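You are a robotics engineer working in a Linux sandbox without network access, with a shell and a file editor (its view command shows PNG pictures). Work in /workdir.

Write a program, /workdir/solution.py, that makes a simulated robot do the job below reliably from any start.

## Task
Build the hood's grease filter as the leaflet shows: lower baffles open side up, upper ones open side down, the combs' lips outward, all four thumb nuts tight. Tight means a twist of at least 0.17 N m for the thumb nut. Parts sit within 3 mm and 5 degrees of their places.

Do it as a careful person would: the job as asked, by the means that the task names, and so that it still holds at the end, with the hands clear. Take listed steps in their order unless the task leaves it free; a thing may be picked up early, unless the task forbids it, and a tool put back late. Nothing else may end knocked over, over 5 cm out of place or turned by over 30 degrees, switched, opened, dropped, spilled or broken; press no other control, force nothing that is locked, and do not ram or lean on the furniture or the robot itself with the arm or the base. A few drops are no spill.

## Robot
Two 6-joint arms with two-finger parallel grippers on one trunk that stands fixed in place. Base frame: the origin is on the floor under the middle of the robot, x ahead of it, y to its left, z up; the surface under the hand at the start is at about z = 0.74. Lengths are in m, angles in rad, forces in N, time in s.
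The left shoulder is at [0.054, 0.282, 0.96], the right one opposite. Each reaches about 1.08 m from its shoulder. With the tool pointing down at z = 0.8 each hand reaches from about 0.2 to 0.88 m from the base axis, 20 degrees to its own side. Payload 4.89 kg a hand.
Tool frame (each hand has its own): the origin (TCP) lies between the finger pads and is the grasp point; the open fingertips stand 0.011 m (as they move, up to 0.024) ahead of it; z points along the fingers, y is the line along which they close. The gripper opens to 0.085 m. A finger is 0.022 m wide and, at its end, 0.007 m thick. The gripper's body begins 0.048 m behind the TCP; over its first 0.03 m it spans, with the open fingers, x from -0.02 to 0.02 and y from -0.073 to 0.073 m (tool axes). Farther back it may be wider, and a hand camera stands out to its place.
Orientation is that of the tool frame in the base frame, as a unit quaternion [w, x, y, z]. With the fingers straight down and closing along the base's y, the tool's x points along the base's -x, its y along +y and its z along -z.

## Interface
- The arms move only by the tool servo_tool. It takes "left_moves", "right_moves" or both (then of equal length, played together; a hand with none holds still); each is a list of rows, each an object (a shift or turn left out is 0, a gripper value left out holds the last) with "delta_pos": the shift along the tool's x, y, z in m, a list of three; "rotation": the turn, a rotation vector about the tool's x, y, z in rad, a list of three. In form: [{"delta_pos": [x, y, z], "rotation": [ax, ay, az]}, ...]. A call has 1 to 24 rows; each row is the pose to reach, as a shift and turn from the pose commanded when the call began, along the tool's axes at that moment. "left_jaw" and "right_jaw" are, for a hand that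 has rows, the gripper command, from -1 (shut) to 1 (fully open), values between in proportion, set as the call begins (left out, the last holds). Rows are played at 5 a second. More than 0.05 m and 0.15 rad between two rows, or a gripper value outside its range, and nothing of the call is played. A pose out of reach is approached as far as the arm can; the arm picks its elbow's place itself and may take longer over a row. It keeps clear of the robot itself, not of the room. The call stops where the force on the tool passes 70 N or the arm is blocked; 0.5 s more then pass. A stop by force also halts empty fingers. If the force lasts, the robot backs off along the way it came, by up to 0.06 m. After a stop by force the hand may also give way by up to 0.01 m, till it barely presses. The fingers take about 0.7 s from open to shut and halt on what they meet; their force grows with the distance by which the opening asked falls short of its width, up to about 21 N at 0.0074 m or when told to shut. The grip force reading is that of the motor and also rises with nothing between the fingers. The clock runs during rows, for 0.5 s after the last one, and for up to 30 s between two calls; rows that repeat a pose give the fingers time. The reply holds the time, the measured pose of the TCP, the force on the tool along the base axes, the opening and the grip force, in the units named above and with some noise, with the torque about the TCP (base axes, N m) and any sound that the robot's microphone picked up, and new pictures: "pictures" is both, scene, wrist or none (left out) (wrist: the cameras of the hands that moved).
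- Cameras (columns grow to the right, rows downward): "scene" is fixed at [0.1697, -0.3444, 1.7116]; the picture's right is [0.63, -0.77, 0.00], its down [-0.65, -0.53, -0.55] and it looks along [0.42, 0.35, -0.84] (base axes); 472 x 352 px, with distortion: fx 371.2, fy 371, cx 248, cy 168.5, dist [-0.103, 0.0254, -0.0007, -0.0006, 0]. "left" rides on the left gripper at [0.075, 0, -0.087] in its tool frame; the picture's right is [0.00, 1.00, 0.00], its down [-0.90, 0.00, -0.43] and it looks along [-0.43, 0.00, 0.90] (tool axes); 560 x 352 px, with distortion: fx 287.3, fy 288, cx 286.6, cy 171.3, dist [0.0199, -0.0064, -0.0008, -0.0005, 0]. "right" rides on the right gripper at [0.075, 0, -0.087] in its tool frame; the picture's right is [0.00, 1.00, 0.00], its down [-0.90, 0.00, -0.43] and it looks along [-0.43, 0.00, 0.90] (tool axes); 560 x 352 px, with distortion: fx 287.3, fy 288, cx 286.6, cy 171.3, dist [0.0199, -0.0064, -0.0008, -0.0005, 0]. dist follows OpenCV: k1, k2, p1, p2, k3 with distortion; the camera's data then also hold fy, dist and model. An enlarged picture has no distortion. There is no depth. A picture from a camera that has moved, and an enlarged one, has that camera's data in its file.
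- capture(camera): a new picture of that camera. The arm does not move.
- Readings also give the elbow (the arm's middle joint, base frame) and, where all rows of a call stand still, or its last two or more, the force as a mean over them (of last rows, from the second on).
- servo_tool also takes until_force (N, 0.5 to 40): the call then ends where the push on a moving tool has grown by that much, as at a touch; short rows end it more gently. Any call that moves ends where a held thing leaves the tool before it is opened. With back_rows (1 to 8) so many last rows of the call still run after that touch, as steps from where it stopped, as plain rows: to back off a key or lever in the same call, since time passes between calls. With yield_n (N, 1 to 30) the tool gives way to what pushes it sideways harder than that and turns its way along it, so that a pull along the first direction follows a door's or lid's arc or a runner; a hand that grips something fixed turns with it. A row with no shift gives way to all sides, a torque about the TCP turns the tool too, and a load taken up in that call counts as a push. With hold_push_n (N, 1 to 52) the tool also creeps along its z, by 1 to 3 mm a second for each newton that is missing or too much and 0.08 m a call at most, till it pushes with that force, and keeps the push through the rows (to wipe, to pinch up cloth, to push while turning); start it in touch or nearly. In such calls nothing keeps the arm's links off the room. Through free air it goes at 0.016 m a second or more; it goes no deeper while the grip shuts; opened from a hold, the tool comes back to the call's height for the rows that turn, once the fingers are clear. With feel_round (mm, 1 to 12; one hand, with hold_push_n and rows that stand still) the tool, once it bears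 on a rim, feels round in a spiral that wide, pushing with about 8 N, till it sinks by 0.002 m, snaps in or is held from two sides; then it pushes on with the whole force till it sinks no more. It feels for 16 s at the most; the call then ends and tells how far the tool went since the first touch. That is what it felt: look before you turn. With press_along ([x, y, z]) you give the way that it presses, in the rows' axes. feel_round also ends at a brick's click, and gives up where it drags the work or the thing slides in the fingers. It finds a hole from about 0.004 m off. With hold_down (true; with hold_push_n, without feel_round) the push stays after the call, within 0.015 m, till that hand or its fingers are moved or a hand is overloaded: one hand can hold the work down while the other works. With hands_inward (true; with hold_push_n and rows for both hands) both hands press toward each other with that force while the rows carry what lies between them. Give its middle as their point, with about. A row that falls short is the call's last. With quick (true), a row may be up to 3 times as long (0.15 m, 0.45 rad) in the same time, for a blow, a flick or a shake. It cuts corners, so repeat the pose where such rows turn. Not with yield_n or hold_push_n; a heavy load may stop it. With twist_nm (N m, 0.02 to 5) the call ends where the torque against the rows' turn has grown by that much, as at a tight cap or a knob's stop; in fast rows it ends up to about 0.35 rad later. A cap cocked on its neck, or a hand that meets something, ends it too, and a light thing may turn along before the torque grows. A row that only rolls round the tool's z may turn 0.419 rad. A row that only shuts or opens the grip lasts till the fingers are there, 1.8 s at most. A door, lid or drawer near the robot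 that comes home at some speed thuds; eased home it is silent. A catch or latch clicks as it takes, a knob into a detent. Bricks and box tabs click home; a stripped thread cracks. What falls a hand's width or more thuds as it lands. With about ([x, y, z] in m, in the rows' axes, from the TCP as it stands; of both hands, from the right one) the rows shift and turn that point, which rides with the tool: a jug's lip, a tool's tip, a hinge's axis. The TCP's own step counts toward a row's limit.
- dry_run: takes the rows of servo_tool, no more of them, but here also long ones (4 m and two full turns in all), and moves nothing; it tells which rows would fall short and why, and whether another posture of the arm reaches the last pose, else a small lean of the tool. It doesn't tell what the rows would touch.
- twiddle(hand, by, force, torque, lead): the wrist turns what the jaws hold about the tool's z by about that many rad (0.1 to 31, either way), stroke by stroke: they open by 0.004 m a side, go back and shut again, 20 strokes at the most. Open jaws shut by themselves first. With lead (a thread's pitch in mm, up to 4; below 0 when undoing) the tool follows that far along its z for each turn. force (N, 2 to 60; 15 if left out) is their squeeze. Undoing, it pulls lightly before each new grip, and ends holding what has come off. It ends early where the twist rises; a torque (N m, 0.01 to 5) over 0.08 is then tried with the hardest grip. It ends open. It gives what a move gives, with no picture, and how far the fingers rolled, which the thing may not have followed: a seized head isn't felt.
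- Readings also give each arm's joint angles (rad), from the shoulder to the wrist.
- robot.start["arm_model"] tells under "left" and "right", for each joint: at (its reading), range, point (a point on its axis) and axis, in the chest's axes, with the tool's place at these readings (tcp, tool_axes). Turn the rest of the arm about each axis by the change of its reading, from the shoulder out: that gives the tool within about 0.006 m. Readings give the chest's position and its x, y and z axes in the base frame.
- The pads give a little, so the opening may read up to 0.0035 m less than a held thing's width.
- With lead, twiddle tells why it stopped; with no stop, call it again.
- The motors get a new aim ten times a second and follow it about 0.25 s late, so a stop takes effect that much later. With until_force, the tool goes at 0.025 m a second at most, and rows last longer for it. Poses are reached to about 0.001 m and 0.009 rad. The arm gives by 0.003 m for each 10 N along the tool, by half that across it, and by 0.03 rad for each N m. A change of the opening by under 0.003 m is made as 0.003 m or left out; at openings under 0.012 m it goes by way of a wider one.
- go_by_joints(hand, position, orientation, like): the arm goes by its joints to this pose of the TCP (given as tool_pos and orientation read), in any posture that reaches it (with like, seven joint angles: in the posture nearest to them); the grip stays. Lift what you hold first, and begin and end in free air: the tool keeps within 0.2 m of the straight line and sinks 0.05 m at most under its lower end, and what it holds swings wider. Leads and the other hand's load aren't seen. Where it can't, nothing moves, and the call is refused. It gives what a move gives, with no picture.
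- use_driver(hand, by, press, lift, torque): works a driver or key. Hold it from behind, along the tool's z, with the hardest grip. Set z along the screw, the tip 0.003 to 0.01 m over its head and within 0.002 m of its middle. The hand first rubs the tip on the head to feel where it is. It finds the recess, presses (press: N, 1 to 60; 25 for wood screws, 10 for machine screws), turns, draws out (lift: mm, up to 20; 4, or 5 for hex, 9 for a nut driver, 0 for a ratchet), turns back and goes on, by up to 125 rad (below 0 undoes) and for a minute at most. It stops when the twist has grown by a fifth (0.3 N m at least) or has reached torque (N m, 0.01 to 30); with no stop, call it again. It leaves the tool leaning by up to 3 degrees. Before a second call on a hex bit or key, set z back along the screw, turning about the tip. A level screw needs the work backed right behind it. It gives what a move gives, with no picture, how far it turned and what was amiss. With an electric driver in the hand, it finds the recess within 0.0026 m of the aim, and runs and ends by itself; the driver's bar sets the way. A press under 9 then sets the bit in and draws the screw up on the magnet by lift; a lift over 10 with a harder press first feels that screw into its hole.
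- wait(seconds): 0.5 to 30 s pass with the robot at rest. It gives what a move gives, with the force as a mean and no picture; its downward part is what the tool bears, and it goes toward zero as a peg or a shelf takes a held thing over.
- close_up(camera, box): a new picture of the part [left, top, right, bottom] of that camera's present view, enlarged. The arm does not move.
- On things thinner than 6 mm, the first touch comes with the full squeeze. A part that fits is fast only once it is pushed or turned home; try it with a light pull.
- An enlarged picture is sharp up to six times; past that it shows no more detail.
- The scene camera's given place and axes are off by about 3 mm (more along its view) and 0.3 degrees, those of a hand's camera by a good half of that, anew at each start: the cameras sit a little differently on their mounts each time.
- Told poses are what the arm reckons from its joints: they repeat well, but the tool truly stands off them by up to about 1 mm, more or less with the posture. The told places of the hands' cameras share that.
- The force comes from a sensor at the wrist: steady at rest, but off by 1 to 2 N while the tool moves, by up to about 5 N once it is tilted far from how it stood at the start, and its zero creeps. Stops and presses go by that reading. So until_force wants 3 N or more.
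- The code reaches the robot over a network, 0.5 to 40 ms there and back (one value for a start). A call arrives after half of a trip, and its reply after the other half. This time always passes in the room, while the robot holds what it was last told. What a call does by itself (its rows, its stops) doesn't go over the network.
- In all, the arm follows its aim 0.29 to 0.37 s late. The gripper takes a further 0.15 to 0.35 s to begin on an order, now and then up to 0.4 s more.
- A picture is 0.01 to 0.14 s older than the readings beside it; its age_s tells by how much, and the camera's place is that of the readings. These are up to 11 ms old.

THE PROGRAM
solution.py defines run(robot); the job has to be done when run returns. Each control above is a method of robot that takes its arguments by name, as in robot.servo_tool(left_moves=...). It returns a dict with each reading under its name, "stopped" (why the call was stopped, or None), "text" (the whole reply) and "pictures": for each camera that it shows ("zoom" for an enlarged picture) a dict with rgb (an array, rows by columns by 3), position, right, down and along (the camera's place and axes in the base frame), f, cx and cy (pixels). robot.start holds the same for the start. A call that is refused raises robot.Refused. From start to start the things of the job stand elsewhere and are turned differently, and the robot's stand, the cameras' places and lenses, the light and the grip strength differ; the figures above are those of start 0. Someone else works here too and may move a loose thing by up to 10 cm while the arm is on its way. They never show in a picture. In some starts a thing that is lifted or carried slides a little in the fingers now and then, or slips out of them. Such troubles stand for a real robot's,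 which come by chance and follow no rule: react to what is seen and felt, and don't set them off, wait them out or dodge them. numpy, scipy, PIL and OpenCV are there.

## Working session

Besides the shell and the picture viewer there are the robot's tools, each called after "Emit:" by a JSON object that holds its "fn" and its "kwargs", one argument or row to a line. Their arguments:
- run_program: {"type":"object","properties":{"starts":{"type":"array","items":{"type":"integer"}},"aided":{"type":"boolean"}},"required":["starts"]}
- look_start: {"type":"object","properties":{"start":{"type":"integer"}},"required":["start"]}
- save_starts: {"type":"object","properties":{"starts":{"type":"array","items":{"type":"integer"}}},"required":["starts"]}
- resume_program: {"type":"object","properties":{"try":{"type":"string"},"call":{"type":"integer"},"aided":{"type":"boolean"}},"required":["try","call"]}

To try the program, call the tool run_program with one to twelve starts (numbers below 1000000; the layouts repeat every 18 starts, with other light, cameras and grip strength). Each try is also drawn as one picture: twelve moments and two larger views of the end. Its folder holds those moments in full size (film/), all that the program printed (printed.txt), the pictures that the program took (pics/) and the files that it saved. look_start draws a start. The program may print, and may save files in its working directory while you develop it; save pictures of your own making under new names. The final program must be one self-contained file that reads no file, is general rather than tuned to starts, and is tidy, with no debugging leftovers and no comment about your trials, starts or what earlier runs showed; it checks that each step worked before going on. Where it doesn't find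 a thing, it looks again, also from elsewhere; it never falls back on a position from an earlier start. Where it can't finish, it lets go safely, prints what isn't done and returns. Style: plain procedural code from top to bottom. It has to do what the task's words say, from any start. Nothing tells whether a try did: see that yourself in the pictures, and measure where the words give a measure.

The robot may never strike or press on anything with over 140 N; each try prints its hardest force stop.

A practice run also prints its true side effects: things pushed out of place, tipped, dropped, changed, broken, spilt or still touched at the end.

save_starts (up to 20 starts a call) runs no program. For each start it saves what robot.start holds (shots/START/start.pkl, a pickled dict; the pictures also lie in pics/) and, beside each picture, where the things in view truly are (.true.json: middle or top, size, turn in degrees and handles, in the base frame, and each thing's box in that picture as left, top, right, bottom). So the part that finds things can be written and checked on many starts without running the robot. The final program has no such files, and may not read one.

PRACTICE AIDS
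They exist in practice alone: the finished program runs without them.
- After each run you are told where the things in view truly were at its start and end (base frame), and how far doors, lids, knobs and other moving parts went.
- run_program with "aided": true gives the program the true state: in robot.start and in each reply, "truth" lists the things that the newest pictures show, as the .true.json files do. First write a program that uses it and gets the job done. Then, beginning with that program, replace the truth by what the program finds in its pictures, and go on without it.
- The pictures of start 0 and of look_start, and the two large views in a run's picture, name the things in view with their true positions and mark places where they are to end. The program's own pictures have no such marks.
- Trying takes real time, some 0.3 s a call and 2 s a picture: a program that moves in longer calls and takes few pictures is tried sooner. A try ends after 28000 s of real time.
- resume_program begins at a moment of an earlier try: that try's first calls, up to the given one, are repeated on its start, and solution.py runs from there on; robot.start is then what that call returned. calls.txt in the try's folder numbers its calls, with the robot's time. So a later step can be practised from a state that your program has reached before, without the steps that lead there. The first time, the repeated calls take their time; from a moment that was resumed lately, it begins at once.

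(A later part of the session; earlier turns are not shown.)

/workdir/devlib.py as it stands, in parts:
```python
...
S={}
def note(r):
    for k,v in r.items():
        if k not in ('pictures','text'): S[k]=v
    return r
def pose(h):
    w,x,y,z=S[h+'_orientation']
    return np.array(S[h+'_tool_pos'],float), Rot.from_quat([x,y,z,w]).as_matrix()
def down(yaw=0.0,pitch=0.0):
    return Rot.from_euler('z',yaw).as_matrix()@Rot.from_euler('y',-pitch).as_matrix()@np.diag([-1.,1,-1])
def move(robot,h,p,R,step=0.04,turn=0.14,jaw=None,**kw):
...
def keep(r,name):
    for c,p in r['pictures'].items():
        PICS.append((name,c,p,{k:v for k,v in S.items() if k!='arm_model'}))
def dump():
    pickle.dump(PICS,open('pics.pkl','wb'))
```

View /workdir/pics/m.png

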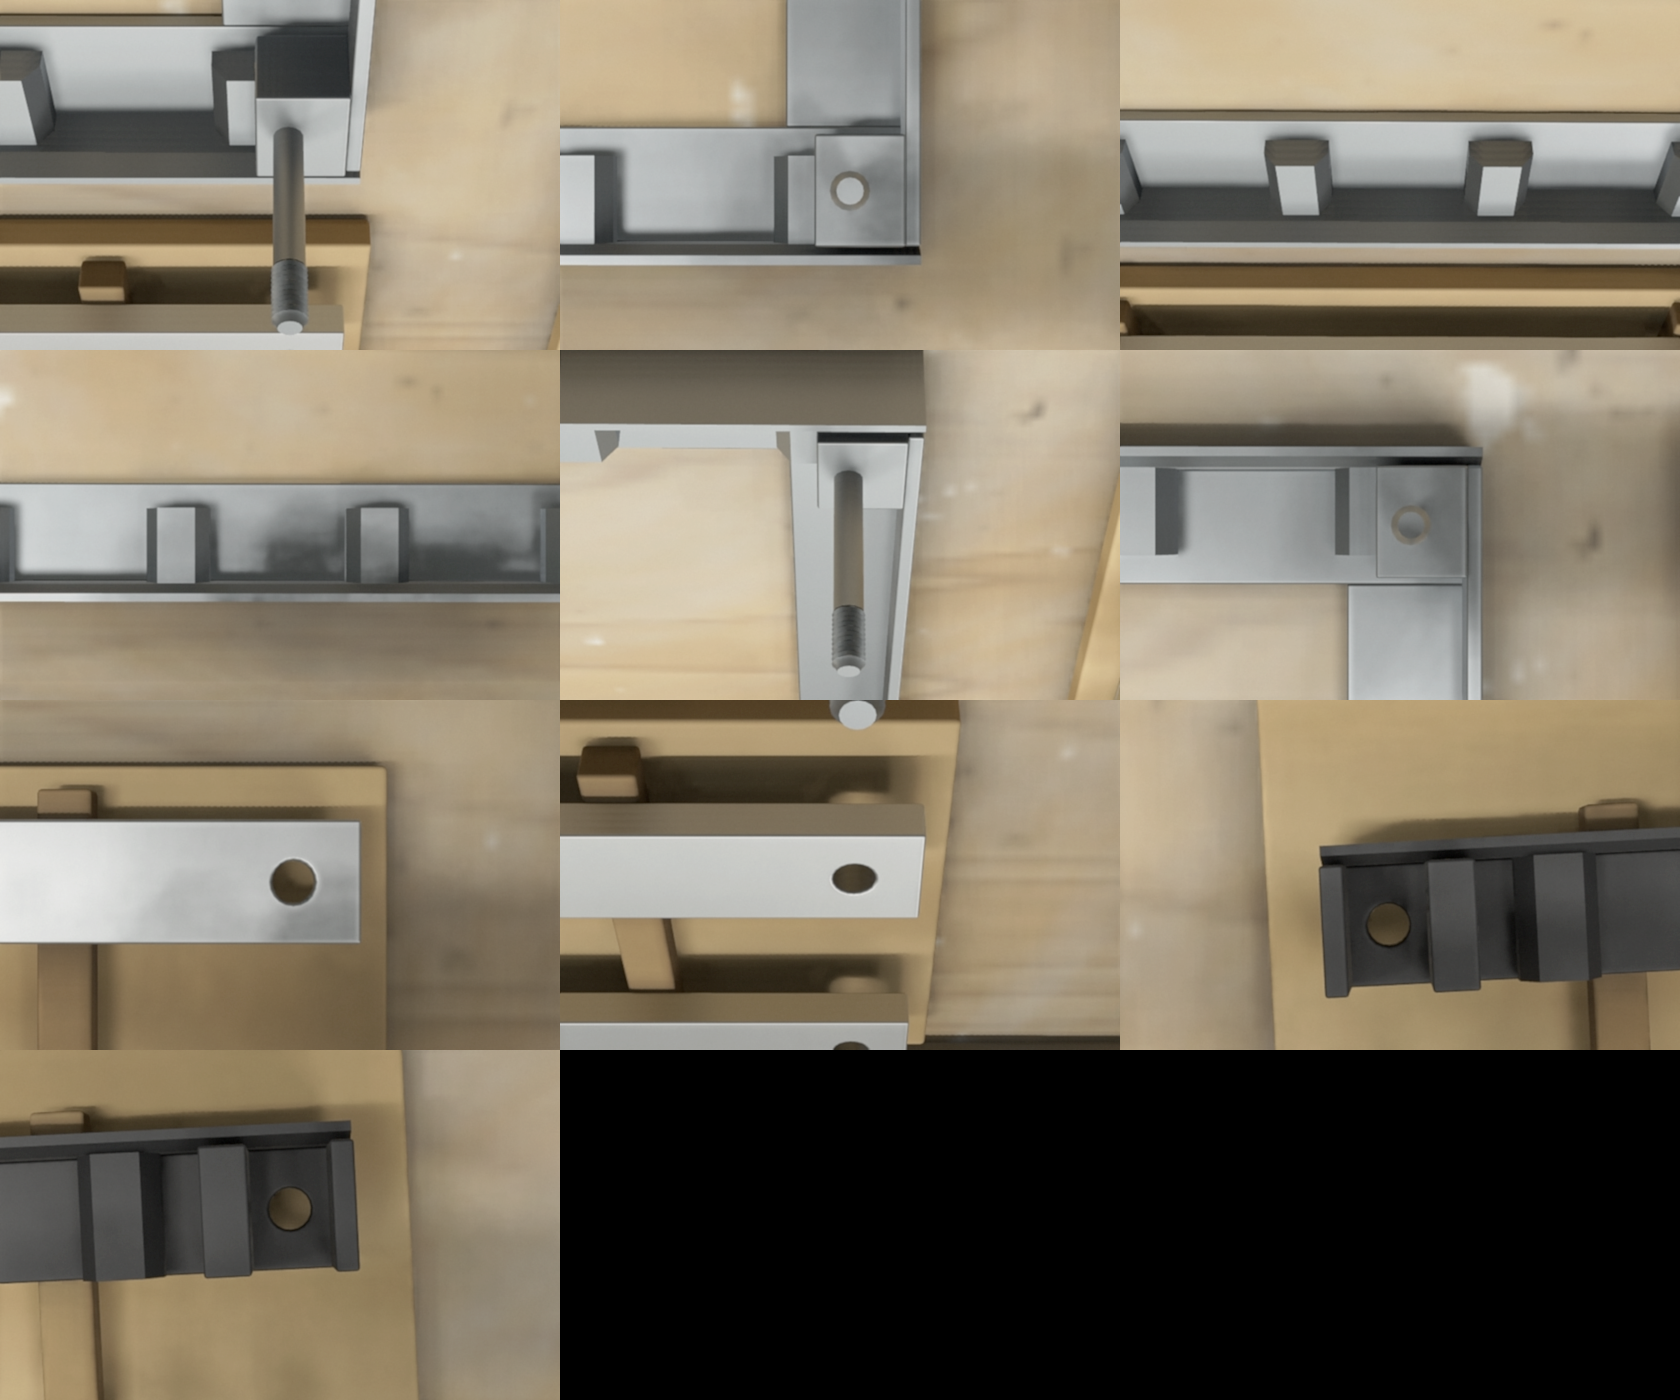

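View /workdir/pics/m2.png

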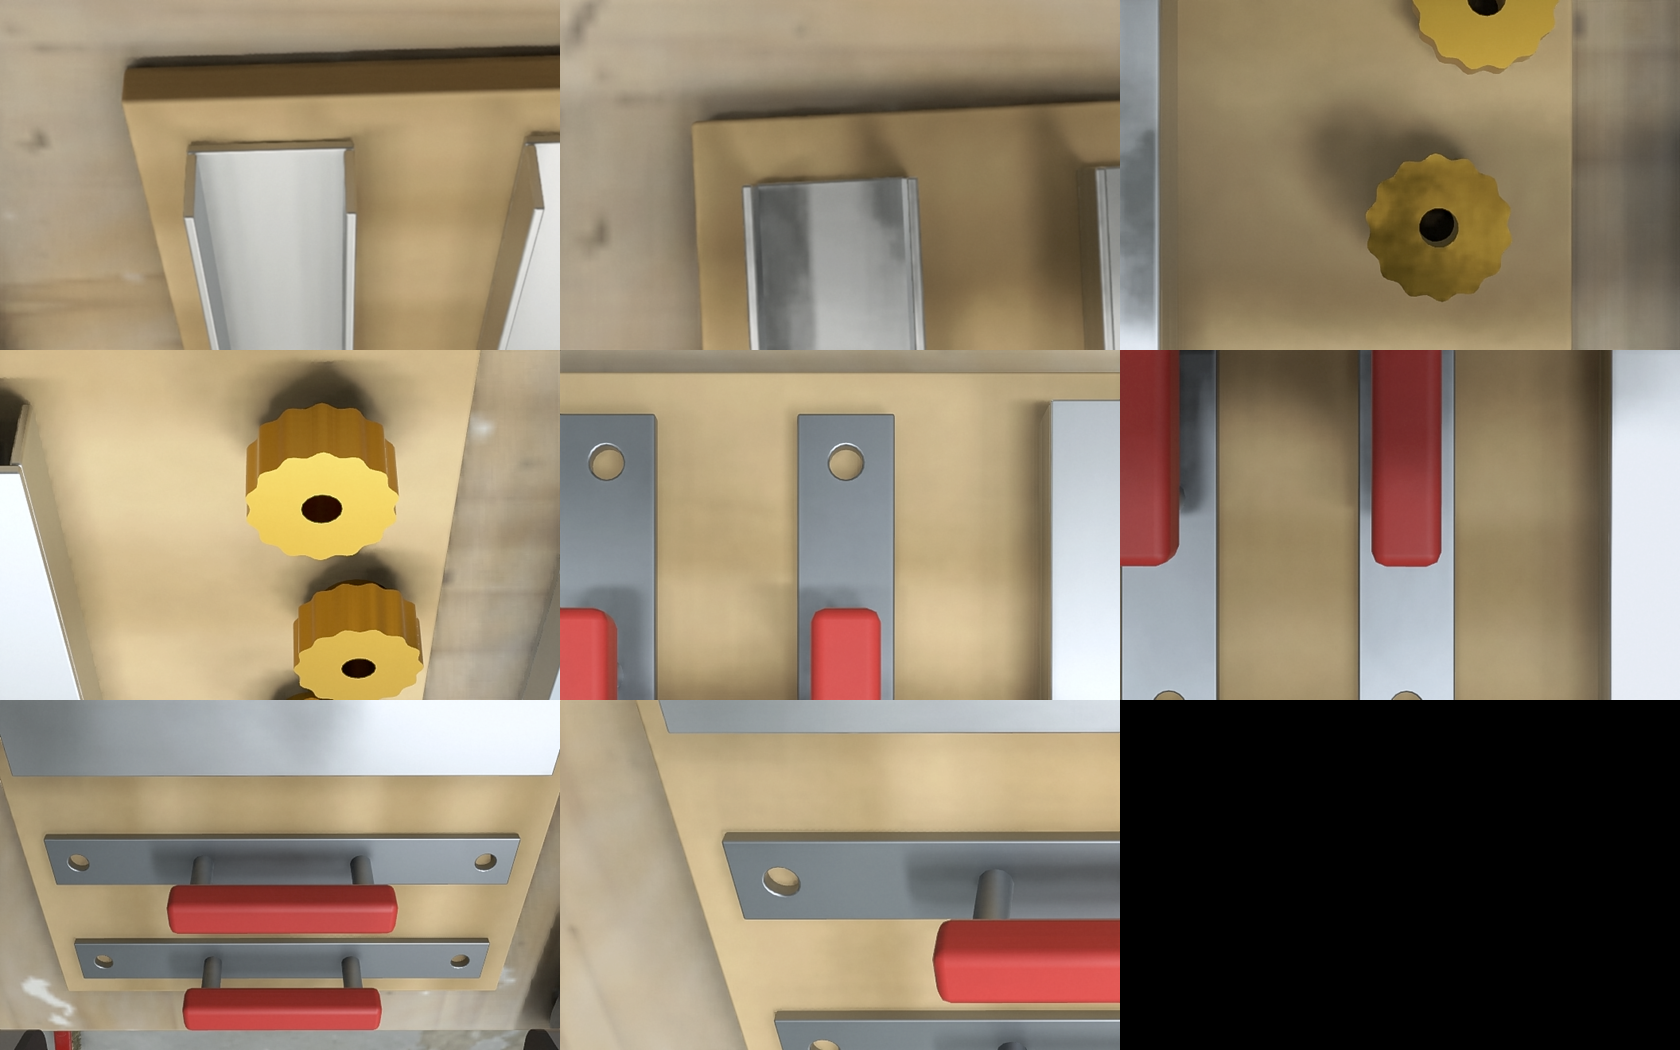

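```bash
cd /workdir; cat > meas.py <<'E'
import pickle,numpy as np
np.set_printoptions(precision=2,suppress=True)
P=pickle.load(open('runs/005_start0/pics.pkl','rb'))
def ray(i,u,v):
    p=P[i][2]; d=p['along']+p['right']*(u-p['cx'])/p['f']+p['down']*(v-p['cy'])/p['f']
    return p['position'],d/np.linalg.norm(d)
def tri(*obs):
    A=np.zeros((3,3));b=np.zeros(3)
    for o in obs:
        c,d=ray(*o); M=np.eye(3)-np.outer(d,d); A+=M;b+=M@c
    return np.linalg.solve(A,b)*1000
def atz(i,u,v,z):
    c,d=ray(i,u,v); return (c+d*(z/1000-c[2])/d[2])*1000
if __name__=='__main__':
    print('stud top',tri((1,290,328),(3,290,191)), tri((9,288,321),(11,290,174)))
    print('block inner corner',tri((1,257,98),(3,256,135)),tri((1,349,98),(3,344,135)),tri((1,256,176),(3,256,246)))
    print('wall corner',tri((1,359,183),(3,360,264)),tri((9,366,76),(11,361,97)))
    print('ledge inner corner',tri((1,224,26),(3,227,128)))
    print('tooth top',tri((5,160,171),(7,158,157)),tri((5,198,171),(7,195,157)),tri((5,161,214),(7,158,232)),tri((5,361,171),(7,361,157)),tri((5,399,171),(7,398,157)))
    print('tooth foot',tri((5,146,138),(7,148,160)),tri((5,209,138),(7,209,160)))
    print('rail',tri((13,359,122),(15,364,137)),tri((13,359,242),(15,359,217)),tri((13,293,182),(15,294,178)))
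    for uv in [(269,182),(317,182)]: print(' hole',atz(13,*uv,764))
    for uv in [(201,146),(202,168),(206,297),(226,296),(309,161),(354,159),(315,291),(360,289),(414,154),(464,152),(420,282),(469,280)]: print(' comb',uv,atz(17,*uv,776),atz(17,*uv,768))
    for uv in [(246,224),(290,224),(268,202),(268,246)]: print(' comb hole',atz(17,*uv,759))
    print('nut',atz(25,317,227,763),atz(25,246,216,763),atz(25,391,236,763),atz(25,298,227,763),atz(25,337,227,763))
    print('nut oblique',atz(27,321,159,763),atz(27,321,54,748),atz(27,321,102,763),atz(27,321,209,763))
    print('handle hole',tri((29,286,112),(33,221,181)),atz(29,267,112,751),atz(29,304,112,751),atz(29,238,64,751),atz(29,334,64,751))
    print('handle hole2',atz(32,78,162,751),atz(32,485,162,751),atz(32,44,139,751),atz(32,520,139,751))
    print('bar',atz(29,252,300,783),atz(29,321,300,783),atz(29,286,258,786),atz(30,286,216,786))
E
python3 meas.py
```

```text
stud top [739.36 251.51 800.66] [582.81 251.48 801.12]
block inner corner [729.67 245.84 758.8 ] [729.65 262.01 758.8 ] [750.13 245.63 758.98]
wall corner [753.51 265.14 757.77] [568.68 265.25 758.19]
ledge inner corner [727.74 239.75 742.45]
tooth top [733.12 103.48 752.64] [733.09 111.7  752.61] [749.73 102.59 751.21] [733.02 147.81 752.46] [733.   156.05 752.42]
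tooth foot [733.62  99.62 742.32] [733.59 113.79 742.26]
rail [797.78 263.95 763.81] [818.66 264.14 763.92] [808.24 252.42 763.7 ]
 hole [808.24 248.15 764.  ]
 hole [808.23 256.5  764.  ]
 comb (201, 146) [785.29 331.18 776.  ] [785.1  330.65 768.  ]
 comb (202, 168) [788.9  331.33 776.  ] [788.85 330.81 768.  ]
 comb (206, 297) [810.01 331.93 776.  ] [810.87 331.43 768.  ]
 comb (226, 296) [809.85 335.2  776.  ] [810.7  334.84 768.  ]
 comb (309, 161) [787.8  348.84 776.  ] [787.71 349.06 768.  ]
 comb (354, 159) [787.49 356.2  776.  ] [787.39 356.74 768.  ]
 comb (315, 291) [809.07 349.77 776.  ] [809.89 350.03 768.  ]
 comb (360, 289) [808.76 357.13 776.  ] [809.57 357.71 768.  ]
 comb (414, 154) [786.7  366.02 776.  ] [786.56 366.98 768.  ]
 comb (464, 152) [786.39 374.2  776.  ] [786.24 375.51 768.  ]
 comb (420, 282) [807.64 366.95 776.  ] [808.4  367.94 768.  ]
 comb (469, 280) [807.34 374.96 776.  ] [808.08 376.3  768.  ]
 comb hole [798.82 338.04 759.  ]
 comb hole [798.84 345.9  759.  ]
 comb hole [794.9  341.98 759.  ]
 comb hole [802.76 341.96 759.  ]
nut [668.89 -53.75 763.  ] [667.05 -65.82 763.  ] [670.39 -41.16 763.  ] [668.9  -56.98 763.  ] [668.88 -50.35 763.  ]
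nut oblique [588.58 -53.18 763.  ] [579.45 -53.05 748.  ] [575.78 -53.45 763.  ] [601.11 -52.9  763.  ]
handle hole [ 587.86 -360.71  754.37] [ 586.4  -364.97  751.  ] [ 586.38 -356.59  751.  ] [ 575.56 -371.57  751.  ] [ 575.53 -349.82  751.  ]
handle hole2 [ 587.1  -362.97  751.  ] [ 744.29 -363.03  751.  ] [ 576.55 -352.21  751.  ] [ 755.19 -352.27  751.  ]
bar [ 633.19 -367.29  783.  ] [ 633.15 -353.55  783.  ] [ 625.32 -360.54  786.  ] [ 704.31 -360.56  786.  ]
```

```bash
cd /workdir; cat > ex4.py <<'E'
def campose(c,yaw,pitch):
    R=down(yaw,pitch); return np.array(c)-R@np.array([0.075,0,-0.087]),R
def still(robot,h,p,R,name,boxes=(None,),jaw=None):
    move(robot,h,p,R,step=0.05,turn=0.149,jaw=jaw)
    r=move(robot,h,p,R)
    e=np.linalg.norm(pose(h)[0]-p)
    if e>0.001: print(name,'short',p,e)
    for b in boxes:
        keep(robot.capture(camera=h) if b is None else robot.close_up(camera=h,box=b),name+'_'+h)
def run(robot):
    note(robot.start)
    T=robot.start['truth']; 
    fr=[t for t in T if 'frame' in t['name']][0]
    c=np.array(fr['centre'])
    move(robot,'right',[0.45,-0.5,1.08],down())
    for x,y in [(0.52,0.6),(0.76,0.55),(0.76,0.22),(0.52,0.25)]:
        still(robot,'left',*campose([x,y,1.16],0,-0.2),'survey')
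    for yaw,pitch in [(0,-0.4),(0,0.3),(0,0),(1.57,0),(2.6,0),(-1.57,0)]:
        R=down(yaw,pitch)
        al=R@np.array([-0.43,0,0.903]); dn=R@np.array([-0.903,0,-0.43])
        if pitch==0: p=np.array([c[0],c[1],0.93])
        else: p=campose(np.array([c[0],c[1],0.75])-0.3*al+0.04*dn,yaw,pitch)[0]
        still(robot,'left',p,R,'cal',(None,[100,0,460,226]))
    move(robot,'left',[0.45,0.55,1.08],down())
    for x,y in [(0.52,-0.38),(0.76,-0.38),(0.74,-0.1),(0.52,-0.08)]:
        still(robot,'right',*campose([x,y,1.16],0,-0.2),'survey')
    c[:2]-=[0.02,0.02]
    for yaw,pitch in [(0,0.3),(0,0),(-1.57,0),(1.57,0),(2.8,0)]:
        R=down(yaw,pitch)
        al=R@np.array([-0.43,0,0.903]); dn=R@np.array([-0.903,0,-0.43])
        if pitch==0: p=np.array([c[0],c[1],0.92])
        else: p=campose(np.array([c[0],c[1],0.75])-0.3*al+0.04*dn,yaw,pitch)[0]
        still(robot,'right',p,R,'cal',(None,[100,0,460,226]))
    dump()
E
cat devlib.py ex4.py > solution.py
```

```text
(no output)
```

Emit:
{"fn": "run_program", "kwargs": {
  "starts": [0,2,3,14],
  "aided": true
}}

```text
start 0: the program ran to its end; ended at 68 s after 70 calls; force stops 0; side effects: none; picture: runs/006_start0/film.png
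truly, at the start (base frame, m): grease filter frame middle [0.66, 0.13, 0.771], turned -90.0 degrees; baffle middle [0.616, 0.637, 0.753], turned -131.0 degrees; baffle middle [0.654, 0.517, 0.756], turned -87.0 degrees; baffle middle [0.657, 0.457, 0.756], turned -87.0 degrees; baffle middle [0.66, 0.397, 0.756], turned -87.0 degrees; baffle middle [0.663, 0.338, 0.756], turned -87.0 degrees; baffle middle [0.665, -0.117, 0.756], turned 90.0 degrees; baffle middle [0.665, -0.179, 0.756], turned 90.0 degrees; baffle middle [0.665, -0.241, 0.756], turned 90.0 degrees; baffle middle [0.665, -0.303, 0.756], turned 90.0 degrees; spacer comb middle [0.79, 0.464, 0.766], turned 93.0 degrees; clamp rail middle [0.807, 0.131, 0.76], turned -90.0 degrees; filter handle middle [0.665, -0.362, 0.767], turned 0.0 degrees; spacer comb middle [0.851, 0.467, 0.766], turned -87.0 degrees; clamp rail middle [0.863, 0.131, 0.76], turned -90.0 degrees; filter handle middle [0.665, -0.416, 0.767], turned 0.0 degrees
truly, at the end (base frame, m): grease filter frame middle [0.66, 0.13, 0.771], turned -90.0 degrees; baffle middle [0.616, 0.637, 0.753], turned -131.0 degrees; baffle middle [0.654, 0.517, 0.756], turned -87.0 degrees; baffle middle [0.657, 0.457, 0.756], turned -87.0 degrees; baffle middle [0.66, 0.397, 0.756], turned -87.0 degrees; baffle middle [0.663, 0.338, 0.756], turned -87.0 degrees; baffle middle [0.665, -0.117, 0.756], turned 90.0 degrees; baffle middle [0.665, -0.179, 0.756], turned 90.0 degrees; baffle middle [0.665, -0.241, 0.756], turned 90.0 degrees; baffle middle [0.665, -0.303, 0.756], turned 90.0 degrees; spacer comb middle [0.79, 0.464, 0.766], turned 93.0 degrees; clamp rail middle [0.807, 0.131, 0.76], turned -90.0 degrees; filter handle middle [0.665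, -0.362, 0.767], turned 0.0 degrees; spacer comb middle [0.851, 0.467, 0.766], turned -87.0 degrees; clamp rail middle [0.863, 0.131, 0.76], turned -90.0 degrees; filter handle middle [0.665, -0.416, 0.767], turned 0.0 degrees
survey short [0.81622076 0.55       1.05983401] 0.0016157752229809383
survey short [0.57622076 0.25       1.05983401] 0.0011372983024581075
cal short [0.66 0.13 0.93] 0.0012083045973595447
cal short [0.66 0.13 0.93] 0.0014456832294801095
survey short [ 0.57622076 -0.38        1.05983401] 0.0013844326029849936
survey short [ 0.79622076 -0.1         1.05983401] 0.001624155219115064
cal short [0.64 0.11 0.92] 0.0018138357147216878
cal short [0.64 0.11 0.92] 0.003774917217635371

start 2: the program ran to its end; ended at 68 s after 70 calls; force stops 0; side effects: none; picture: runs/006_start2/film.png
truly, at the start (base frame, m): grease filter frame middle [0.662, 0.117, 0.771], turned -170.0 degrees; baffle middle [0.645, 0.639, 0.748], turned -72.0 degrees; baffle middle [0.703, 0.496, 0.756], turned -90.0 degrees; baffle middle [0.703, 0.436, 0.756], turned -90.0 degrees; baffle middle [0.703, 0.376, 0.756], turned -90.0 degrees; baffle middle [0.654, 0.307, 0.756], turned -116.0 degrees; baffle middle [0.695, -0.12, 0.756], turned 85.0 degrees; baffle middle [0.69, -0.182, 0.756], turned 85.0 degrees; baffle middle [0.684, -0.244, 0.756], turned 85.0 degrees; baffle middle [0.679, -0.306, 0.756], turned 85.0 degrees; spacer comb middle [0.831, 0.466, 0.766], turned 84.0 degrees; clamp rail middle [0.857, 0.131, 0.76], turned -90.0 degrees; filter handle middle [0.626, -0.372, 0.767], turned 179.0 degrees; spacer comb middle [0.898, 0.437, 0.766], turned -90.0 degrees; clamp rail middle [0.913, 0.131, 0.76], turned -90.0 degrees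; filter handle middle [0.67, -0.418, 0.767], turned -5.0 degrees
truly, at the end (base frame, m): grease filter frame middle [0.662, 0.117, 0.771], turned -170.0 degrees; baffle middle [0.645, 0.639, 0.748], turned -72.0 degrees; baffle middle [0.703, 0.496, 0.756], turned -90.0 degrees; baffle middle [0.703, 0.436, 0.756], turned -90.0 degrees; baffle middle [0.703, 0.376, 0.756], turned -90.0 degrees; baffle middle [0.654, 0.307, 0.756], turned -116.0 degrees; baffle middle [0.695, -0.12, 0.756], turned 85.0 degrees; baffle middle [0.69, -0.182, 0.756], turned 85.0 degrees; baffle middle [0.684, -0.244, 0.756], turned 85.0 degrees; baffle middle [0.679, -0.306, 0.756], turned 85.0 degrees; spacer comb middle [0.831, 0.466, 0.766], turned 84.0 degrees; clamp rail middle [0.857, 0.131, 0.76], turned -90.0 degrees; filter handle middle [0.626, -0.372, 0.767], turned 179.0 degrees; spacer comb middle [0.898, 0.437, 0.766], turned -90.0 degrees; clamp rail middle [0.913, 0.131, 0.76], turned -90.0 degrees; thumb nut middle [0.621, -0.052, 0.756], turned 175.0 degrees
survey short [0.81622076 0.22       1.05983401] 0.0010001866466314467
cal short [0.72384346 0.117      0.94218817] 0.0010632357776450968
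cal short [0.662 0.117 0.93 ] 0.0022135943621178324
survey short [ 0.57622076 -0.38        1.05983401] 0.0010662392070351725
survey short [ 0.79622076 -0.1         1.05983401] 0.003100708554044489
survey short [ 0.57622076 -0.08        1.05983401] 0.0010622340709883628

start 3: the program ran to its end; ended at 57 s after 70 calls; force stops 0; side effects: none; picture: runs/006_start3/film.png
truly, at the start (base frame, m): grease filter frame middle [0.58, 0.084, 0.771], turned -8.0 degrees; baffle middle [0.577, 0.599, 0.748], turned 130.0 degrees; baffle middle [0.665, 0.456, 0.756], turned -90.0 degrees; baffle middle [0.648, 0.393, 0.756], turned 84.0 degrees; baffle middle [0.665, 0.336, 0.756], turned -90.0 degrees; baffle middle [0.639, 0.268, 0.756], turned 85.0 degrees; baffle middle [0.665, -0.167, 0.756], turned 90.0 degrees; baffle middle [0.665, -0.229, 0.756], turned 90.0 degrees; baffle middle [0.665, -0.291, 0.756], turned 90.0 degrees; baffle middle [0.665, -0.353, 0.756], turned 90.0 degrees; spacer comb middle [0.798, 0.396, 0.766], turned 90.0 degrees; clamp rail middle [0.807, 0.081, 0.76], turned -90.0 degrees; filter handle middle [0.665, -0.412, 0.767], turned 0.0 degrees; spacer comb middle [0.86, 0.396, 0.766], turned -90.0 degrees; clamp rail middle [0.863, 0.081, 0.76], turned -90.0 degrees; filter handle middle [0.557, -0.469, 0.766], turned -175.0 degrees
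truly, at the end (base frame, m): grease filter frame middle [0.58, 0.084, 0.771], turned -8.0 degrees; baffle middle [0.577, 0.599, 0.748], turned 130.0 degrees; baffle middle [0.665, 0.456, 0.756], turned -90.0 degrees; baffle middle [0.648, 0.393, 0.756], turned 84.0 degrees; baffle middle [0.665, 0.336, 0.756], turned -90.0 degrees; baffle middle [0.639, 0.268, 0.756], turned 85.0 degrees; baffle middle [0.665, -0.167, 0.756], turned 90.0 degrees; baffle middle [0.665, -0.229, 0.756], turned 90.0 degrees; baffle middle [0.665, -0.291, 0.756], turned 90.0 degrees; baffle middle [0.665, -0.353, 0.756], turned 90.0 degrees; spacer comb middle [0.798, 0.396, 0.766], turned 90.0 degrees; clamp rail middle [0.807, 0.081, 0.76], turned -90.0 degrees; filter handle middle [0.665, -0.412, 0.767], turned 0.0 degrees; spacer comb middle [0.86, 0.396, 0.766], turned -90.0 degrees; clamp rail middle [0.863, 0.081, 0.76], turned -90.0 degrees; filter handle middle [0.557, -0.469, 0.766], turned -175.0 degrees
survey short [0.81622076 0.55       1.05983401] 0.001078498327105563
cal short [0.58  0.084 0.93 ] 0.0026495282598983597
survey short [ 0.79622076 -0.1         1.05983401] 0.0029669455028004544
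cal short [0.56  0.064 0.92 ] 0.001813835714721752
cal short [0.56  0.064 0.92 ] 0.004186884283091711

start 14: the program ran to its end; ended at 62 s after 70 calls; force stops 0; side effects: none; picture: runs/006_start14/film.png
truly, at the start (base frame, m): grease filter frame middle [0.71, 0.18, 0.771], turned -90.0 degrees; baffle middle [0.715, 0.701, 0.752], turned -130.0 degrees; baffle middle [0.715, 0.556, 0.756], turned -90.0 degrees; baffle middle [0.715, 0.496, 0.756], turned -90.0 degrees; baffle middle [0.715, 0.436, 0.756], turned -90.0 degrees; baffle middle [0.715, 0.376, 0.756], turned -90.0 degrees; baffle middle [0.715, -0.067, 0.756], turned 90.0 degrees; baffle middle [0.715, -0.129, 0.756], turned 90.0 degrees; baffle middle [0.715, -0.191, 0.756], turned 90.0 degrees; baffle middle [0.715, -0.253, 0.756], turned 90.0 degrees; spacer comb middle [0.848, 0.496, 0.766], turned 90.0 degrees; clamp rail middle [0.857, 0.181, 0.76], turned -90.0 degrees; filter handle middle [0.715, -0.312, 0.767], turned 0.0 degrees; spacer comb middle [0.91, 0.496, 0.766], turned -90.0 degrees; clamp rail middle [0.913, 0.181, 0.76], turned -90.0 degrees; filter handle middle [0.725, -0.409, 0.759], turned -180.0 degrees
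truly, at the end (base frame, m): grease filter frame middle [0.71, 0.18, 0.771], turned -90.0 degrees; baffle middle [0.715, 0.701, 0.752], turned -130.0 degrees; baffle middle [0.715, 0.556, 0.756], turned -90.0 degrees; baffle middle [0.715, 0.496, 0.756], turned -90.0 degrees; baffle middle [0.715, 0.436, 0.756], turned -90.0 degrees; baffle middle [0.715, 0.376, 0.756], turned -90.0 degrees; baffle middle [0.715, -0.067, 0.756], turned 90.0 degrees; baffle middle [0.715, -0.129, 0.756], turned 90.0 degrees; baffle middle [0.715, -0.191, 0.756], turned 90.0 degrees; spacer comb middle [0.848, 0.496, 0.766], turned 90.0 degrees; clamp rail middle [0.857, 0.181, 0.76], turned -90.0 degrees; spacer comb middle [0.91, 0.496, 0.766], turned -90.0 degrees; clamp rail middle [0.913, 0.181, 0.76], turned -90.0 degrees; thumb nut middle [0.635, -0.005, 0.756], turned 180.0 degrees; thumb nut middle [0.688, -0.005, 0.756], turned 180.0 degrees; thumb nut middle [0.741, -0.005, 0.756], turned 180.0 degrees
survey short [0.81622076 0.55       1.05983401] 0.001410584209040646
cal short [0.77184346 0.18       0.94218817] 0.0011952174344879404
cal short [0.71 0.18 0.93] 0.0010295630140987025
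cal short [0.71 0.18 0.93] 0.0018466185312619489
survey short [ 0.79622076 -0.1         1.05983401] 0.002429620218016143
```

```bash
cd /workdir; python3 - <<'E'
import pickle,numpy as np,cv2
rows=[]
for s in (0,2,3,14):
    P=pickle.load(open(f'runs/006_start{s}/pics.pkl','rb'))
    ims=[p[2]['rgb'] for p in P if p[0].startswith('survey')]
    rows.append(np.hstack([ims[i] for i in (0,2,5)]))
cv2.imwrite('pics/m.png',np.vstack(rows)[:,:,::-1])
E
```

```text
(no output)
```

View /workdir/pics/m.png

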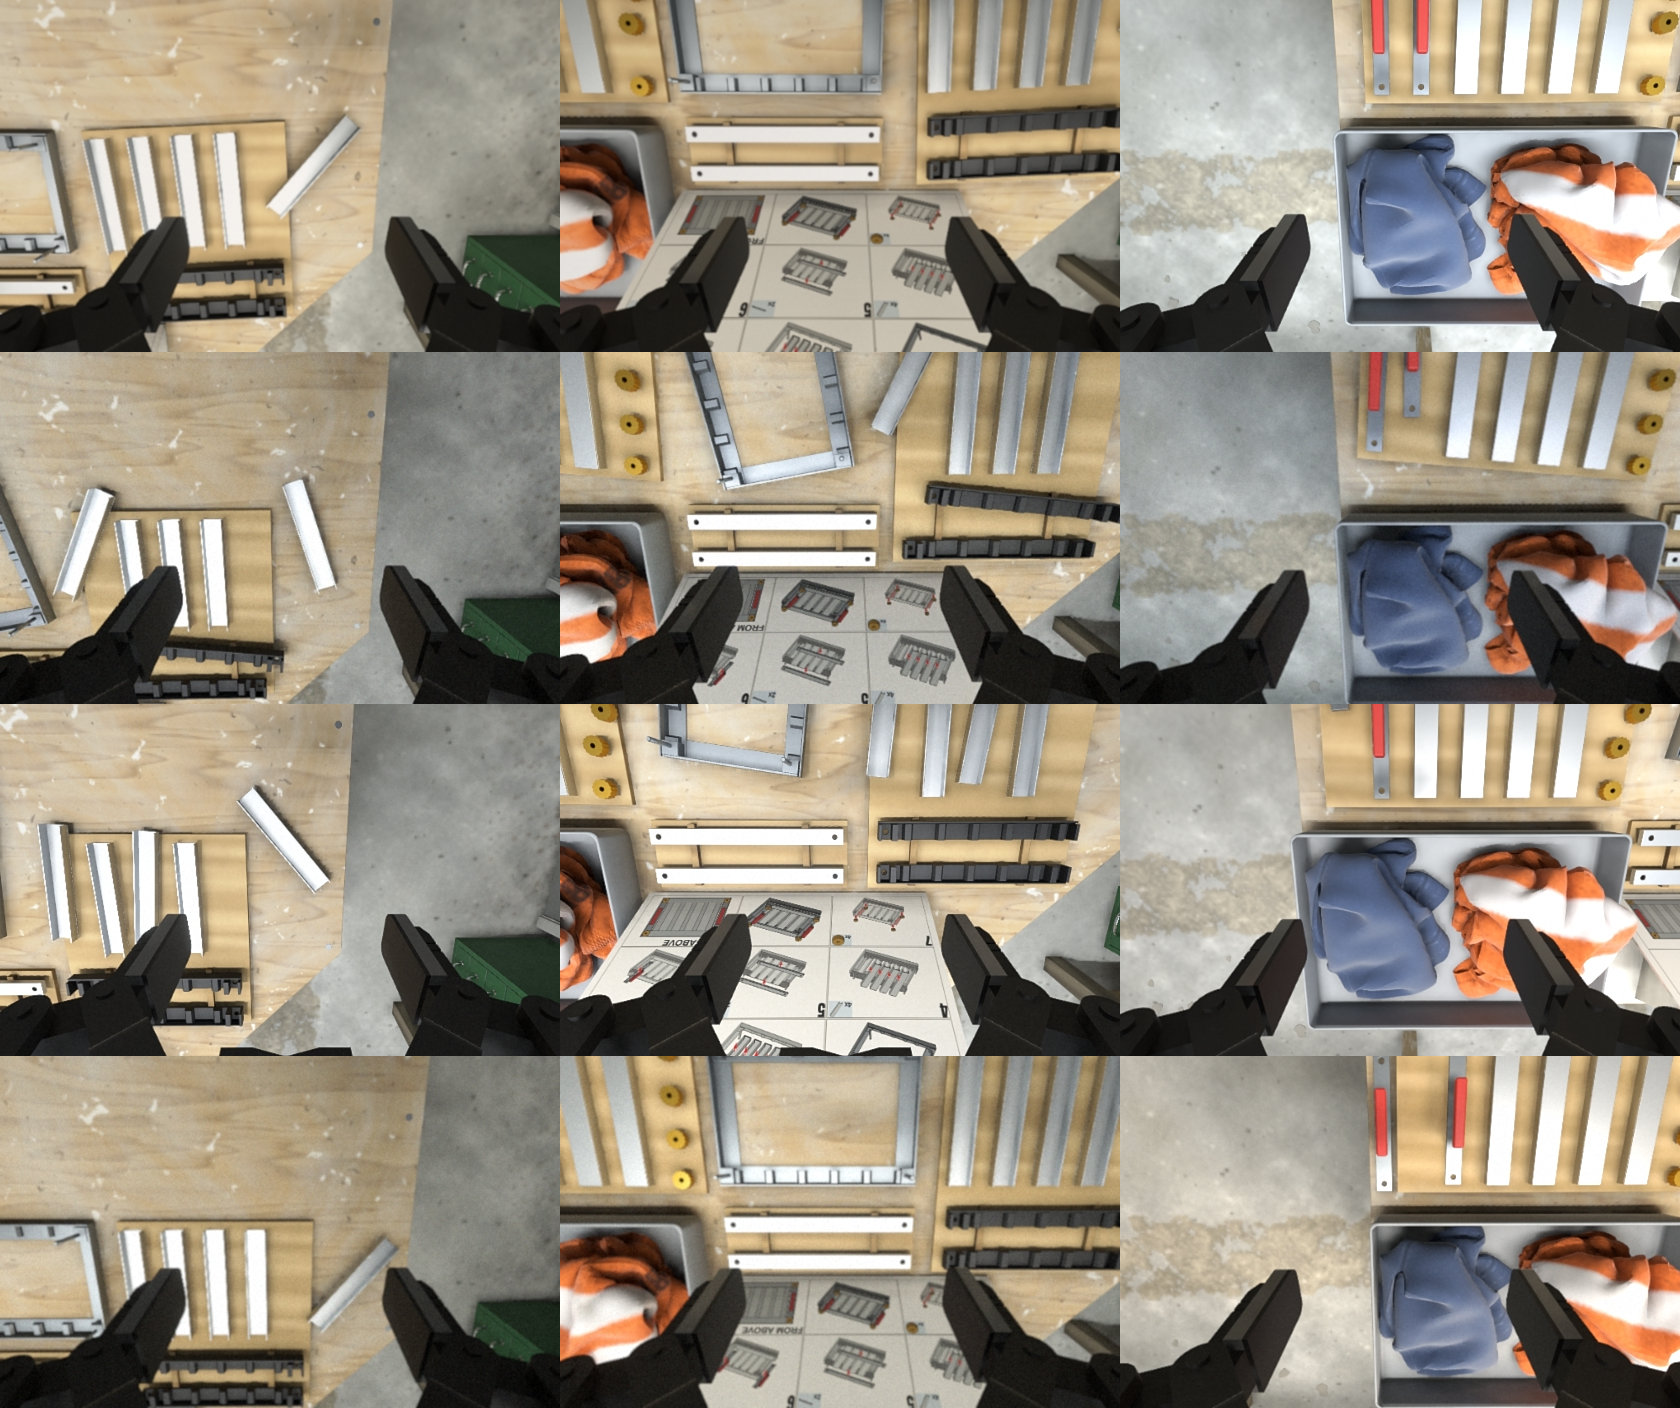

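```bash
cd /workdir; cat > vis0.py <<'E'
import numpy as np, cv2
from scipy.spatial import ConvexHull
from scipy.spatial.transform import Rotation as Rot
from scipy import ndimage as ndi

def prism(outline, lo, hi, axis):
    ring=np.array(outline,float)
    return np.array([np.insert(ring,axis,end,axis=1) for end in (lo,hi)])/1000
def box(x0,x1,y0,y1,z0,z1):
    return prism([(x0,y0),(x1,y0),(x1,y1),(x0,y1)],z0,z1,2)
def tooth(x,y0,y1,z0,half,top,zs,z1):
    return prism([(x-half,z0),(x+half,z0),(x+half,zs),(x+top,z1),(x-top,z1),(x-half,zs)],y0,y1,1)
def mirrored(solids,axis):
    f=np.ones(3); f[axis]=-1
    return solids+[s*f for s in solids]
def hulls(solids):
    out=np.tile([0,0,0,-1.0],(len(solids),8,1))
    for i,s in enumerate(solids):
        eq=np.unique(ConvexHull(s.reshape(-1,3)).equations.round(7),axis=0)
        out[i,:len(eq)]=eq
    return out
def edges(solids,rings,counts=None):
    P=[];T=[];cn=[]
    k=0
    for s in solids:
        n=s.shape[1]
        for i in range(n):
            for a,b in ((s[0,i],s[0,i-1]),(s[1,i],s[1,i-1]),(s[0,i],s[1,i])):
                L=np.linalg.norm(b-a)
                m=counts[k] if counts else int(L/(0.002 if L<0.04 else 0.004)); k+=1; cn.append(m)
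                if m:
                    P.append(a+np.outer((np.arange(m)+0.5)/m,b-a)); T.append(np.tile((b-a)/L,(m,1)))
    for x,y,z,r in rings:
        a=np.arange(20)*np.pi/10
        P.append(np.c_[x+r*np.cos(a),y+r*np.sin(a),z+0*a]/1000); T.append(np.c_[-np.sin(a),np.cos(a),0*a])
    return np.vstack(P),np.vstack(T),cn
def build(solids,rings=(),like=None):
    P,T,cn=edges(solids,rings,like and like['cn'])
    if like: return dict(like,P=P[like['keep']],T=T[like['keep']])
    H=hulls(solids)
    u=np.cross(T,[0.31,0.53,0.79]); u/=np.linalg.norm(u,axis=1)[:,None]; v=np.cross(T,u)
    inside=sum(((P+0.0002*(np.cos(a)*u+np.sin(a)*v))@H[...,:3].transpose(0,2,1)+H[:,None,:,3]<0).all(2).any(0).astype(int) for a in np.arange(16)*np.pi/8)
    keep=(inside!=8)&(inside<16)
    keep[len(P)-20*len(rings):]=True
    return dict(P=P[keep],T=T[keep],H=H,cn=cn,keep=keep)
def hidden(H,P,eye,margin=0.0001):
    a=P@H[...,:3].transpose(0,2,1)+H[:,None,:,3]+margin
    b=(H[...,:3]@eye+H[...,3]+margin)[:,None,:]
    with np.errstate(divide='ignore',invalid='ignore'):
        t=a/(a-b)
    first=np.where((a>0)&(b<=0),t,0).max(2); last=np.where((a<=0)&(b>0),t,1).min(2)
    return ((first<last)&~((a>0)&(b>0)).any(2)).any(0)
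def T4(R,p):
    M=np.eye(4); M[:3,:3]=R; M[:3,3]=p; return M
def twist(v): return T4(Rot.from_rotvec(v[3:]).as_matrix(),v[:3])
def flat(x,y,z,yaw): return twist([x,y,z,0,0,yaw])
def apply(M,P): return P@M[:3,:3].T+M[:3,3]
inv=np.linalg.inv
def mkview(p,S=None,h=None):
    R=Rot.from_matrix(np.c_[p['right'],p['down'],p['along']]).as_matrix()
    v=dict(told=T4(R,p['position']),f=np.array([p['f'],p.get('fy',p['f'])]),c=np.array([p['cx'],p['cy']]),dist=p.get('dist'),rgb=p['rgb'])
    v['img']=cv2.GaussianBlur(np.sqrt(p['rgb'].astype(np.float32)*255),(0,0),0.7)
    if S:
        w,x,y,z=S[h+'_orientation']; v['tool']=T4(Rot.from_quat([x,y,z,w]).as_matrix(),S[h+'_tool_pos']); v['width']=S[h+'_grip_width']
        w=v['width']*500; tip=tip_ahead(v['width'])*1000
        v['hand']=hulls(mirrored([box(-13,13,w-0.5,w+10,tip-30,tip+1.5),box(-15,15,w-1,w+20,tip-45,tip-16),box(-21,21,w-1,w+36,-50,tip-35)],1)+[box(-22,22,-75,75,-80,-46)])
    return v
def tip_ahead(w): return np.sqrt(0.0575**2-(w/2-0.0055)**2)-0.033
def pixels(v,C):
    q=C[:,:2]/np.maximum(C[:,2:],1e-3)
    if v['dist'] is not None:
        k1,k2,p1,p2,_=v['dist']; x,y=q.T; r=np.minimum(x*x+y*y,2.5); g=1+k1*r+k2*r*r
        q=np.c_[x*g+2*p1*x*y+p2*(r+2*x*x),y*g+p1*(r+2*y*y)+2*p2*x*y]
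    return q*v['f']+v['c']
def visible(v,model,pose,E):
    cam=v['told']@E; M=inv(cam)@pose
    uv=pixels(v,apply(M,model['P'])); hgt,wid=v['img'].shape[:2]
    idx=np.flatnonzero((uv[:,0]>4)&(uv[:,0]<wid-5)&(uv[:,1]>4)&(uv[:,1]<hgt-5))
    idx=idx[~hidden(model['H'],model['P'][idx],inv(M)[:3,3])]
    if 'hand' in v:
        N=inv(v['tool'])
        idx=idx[~hidden(v['hand'],apply(N@pose,model['P'][idx]),(N@cam)[:3,3])]
    return idx
def measure(v,model,pose,E,idx,reach):
    M=inv(v['told']@E)@pose
    P=model['P'][idx]
    uv=pixels(v,apply(M,P)); t=pixels(v,apply(M,P+1e-4*model['T'][idx]))-uv
    ln=np.linalg.norm(t,axis=1); t/=ln[:,None]+1e-9; n=np.c_[-t[:,1],t[:,0]]
    s=np.arange(-reach-1.5,reach+1.51,0.5)
    prof=0
    for k in (-1,0,1):
        q=(uv[:,None]+k*t[:,None]+s[None,:,None]*n[:,None]).astype(np.float32)
        prof=prof+cv2.remap(v['img'],q[...,0],q[...,1],cv2.INTER_CUBIC,borderMode=cv2.BORDER_REPLICATE)/3
    g=np.linalg.norm(prof[:,2:]-prof[:,:-2],axis=2); s=s[1:-1]
    a,b,c=g[:,:-2],g[:,1:-1],g[:,2:]
    peak=(b>a)&(b>=c)&(b>4)
    sc=np.where(peak,np.sqrt(np.minimum(b,40))*np.exp(-0.5*(s[1:-1]/(0.6*reach))**2),0)
    j=sc.argmax(1); r=np.arange(len(j))
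    off=s[1:-1][j]+0.25*(a[r,j]-c[r,j])/(a[r,j]-2*b[r,j]+c[r,j]-1e-6)
    w=np.where(sc[r,j]>0,np.minimum(b[r,j],20)/20,0)*(ln>0.3e-4*v['f'][0]/np.linalg.norm(apply(M,P),axis=1))
    return uv+np.where(w>0,off,0)[:,None]*n,n,w
def overlay(v,model,pose,E,k=2,w=None):
    idx=visible(v,model,pose,E); uv=pixels(v,apply(inv(v['told']@E)@pose,model['P'][idx]))
    im=cv2.resize((255*(v['rgb']/255.)**0.8).astype('uint8'),None,fx=k,fy=k,interpolation=cv2.INTER_CUBIC)
    for u in uv: cv2.circle(im,tuple(np.round(((u+0.5)*k-0.5)*8).astype(int)),8,(255,0,0),-1,cv2.LINE_AA,3)
    return im
E
cat > dims.py <<'E'
import pickle,sys
from vis0 import *
from scipy.optimize import least_squares
np.set_printoptions(precision=2,suppress=True,linewidth=150)
def frame(d):
    side=[box(-d['L'],d['L'],d['ledge'],d['wi'],0,d['floor']),
      prism([(d['wi'],0),(d['W'],0),(d['W'],d['wh']),(d['wt'],d['wh']),(d['wi'],d['wc'])],-d['L'],d['L'],0)]
    side+=[tooth(d['pitch']*(i-2.5),d['ty'],d['wi'],d['floor'],d['tb'],d['tt'],d['ts'],d['th']) for i in range(6)]
    side+=mirrored([box(d['bx'],d['ei'],d['by'],d['wi'],d['floor'],d['bh'])],0)
    end=[box(d['el'],d['ei'],-d['ledge'],d['ledge'],0,d['ef']),box(d['ei'],d['L'],-d['wi'],d['wi'],0,d['eh'])]
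    rings=[(a*d['sx'],b*d['sy'],d['sh'],d['sr']) for a in(-1,1) for b in (-1,1)]
    return mirrored(side,1)+mirrored(end,0),rings
DF=dict(L=136,W=92.5,ledge=66.6,wi=89,floor=3,wh=18,wt=91,wc=11,pitch=44,ty=72,tb=6.5,tt=4,ts=8,th=12.5,bx=116,ei=133,by=68.5,bh=19,el=110,ef=3,eh=18,sx=122,sy=78,sh=61,sr=2.15)
def solve(fn,D,groups,free,reaches=(8,5,3,2,2)):
    # groups: list of dict(views, pose, E)
    D=dict(D)
    for reach in reaches:
        m=build(*fn(D)); obs=[]
        for gi,g in enumerate(groups):
            for v in g['views']:
                idx=visible(v,m,g['pose'],g['E'])
                if len(idx)==0: continue
                q,n,w=measure(v,m,g['pose'],g['E'],idx,reach); k=w>0
                obs.append((gi,v,idx[k],q[k],n[k],w[k]))
        fr=free if reach<8 else []
        def res(x):
            d=dict(D); 
            for i,k in enumerate(fr): d[k]=D[k]+x[i]
            mm=build(*fn(d),like=m); y=x[len(fr):].reshape(-1,10)/1000
            out=[]
            for gi,v,idx,q,n,w in obs:
                g=groups[gi]; M=inv(v['told']@g['E']@twist(y[gi,4:]))@g['pose']@flat(*y[gi,:4])
                out.append(((pixels(v,apply(M,mm['P'][idx]))-q)*n).sum(1)*np.sqrt(w))
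            out.append(x*0.01)
            for gi,g in enumerate(groups):
                out.append([((g['pose'][2,3]+y[gi,2])-g['z'])*1000*0.3])
                out.append((np.r_[g['E'][:3,3],Rot.from_matrix(g['E'][:3,:3]).as_rotvec()]+y[gi,4:])*1000*g.get('prior',0.1))
            return np.concatenate(out)
        r=least_squares(res,np.zeros(len(fr)+10*len(groups)),loss='cauchy',f_scale=reach/5,max_nfev=12,x_scale=1.0,diff_step=None)
        for i,k in enumerate(fr): D[k]+=r.x[i]
        y=r.x[len(fr):].reshape(-1,10)/1000
        for gi,g in enumerate(groups):
            g['pose']=g['pose']@flat(*y[gi,:4]); g['E']=g['E']@twist(y[gi,4:])
        print(reach,len(r.fun),'med',np.median(np.abs(r.fun)))
    print({k:round(float(v),2) for k,v in D.items()})
    for g in groups: print(g['pose'][:3,3]*1000,np.degrees(np.arctan2(g['pose'][1,0],g['pose'][0,0])).round(2),'E',g['E'][:3,3]*1000,Rot.from_matrix(g['E'][:3,:3]).as_rotvec()*1000)
    return D
def load(run,names,zoom=True):
    P=pickle.load(open(run+'/pics.pkl','rb'))
    return [mkview(p[2],p[3],'right' if p[0].endswith('right') or p[0] in('nut','handle') else 'left') for p in P if p[0] in names and (p[1]=='zoom')==zoom]
if __name__=='__main__':
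    vs=load('runs/005_start0',('fcorner','fmid','fcorner2'))+load('runs/004_start0',('frametop',))+load('runs/006_start0',('cal_left',))
    G=[dict(views=vs,pose=flat(0.661,0.130,0.74,-np.pi/2),E=np.eye(4),z=0.74)]
    D=solve(frame,DF,G,list(DF))
    m=build(*frame(D))
    ims=[overlay(v,m,G[0]['pose'],G[0]['E'],1.5) for v in vs[:6]]
    cv2.imwrite('pics/m.png',np.vstack([np.hstack(ims[i:i+2]) for i in (0,2,4)])[...,::-1])
    pickle.dump((D,G[0]['E']),open('frame0.pkl','wb'))
E
time python3 dims.py
```

```text
8 13633 med 1.2751940698561826
5 13346 med 0.5359393677033952
3 12930 med 0.3542309677272334
2 13358 med 0.3418716973410596
2 13247 med 0.3284904505878194
{'L': 136.15, 'W': 92.67, 'ledge': 66.38, 'wi': 89.13, 'floor': 3.53, 'wh': 18.8, 'wt': 90.71, 'wc': 13.55, 'pitch': 46.01, 'ty': 72.04, 'tb': 7.1, 'tt': 4.36, 'ts': 4.11, 'th': 11.95, 'bx': 116.24, 'ei': 133.35, 'by': 68.14, 'bh': 19.42, 'el': 110.22, 'ef': 3.68, 'eh': 17.94, 'sx': 122.02, 'sy': 78.16, 'sh': 62.04, 'sr': 2.02}
[660.22 129.39 738.55] -90.01 E [-0.51 -1.02 -2.48] [-0.98  2.08  0.5 ]
real	0m15.553s
user	0m22.327s
sys	0m0.136s
```

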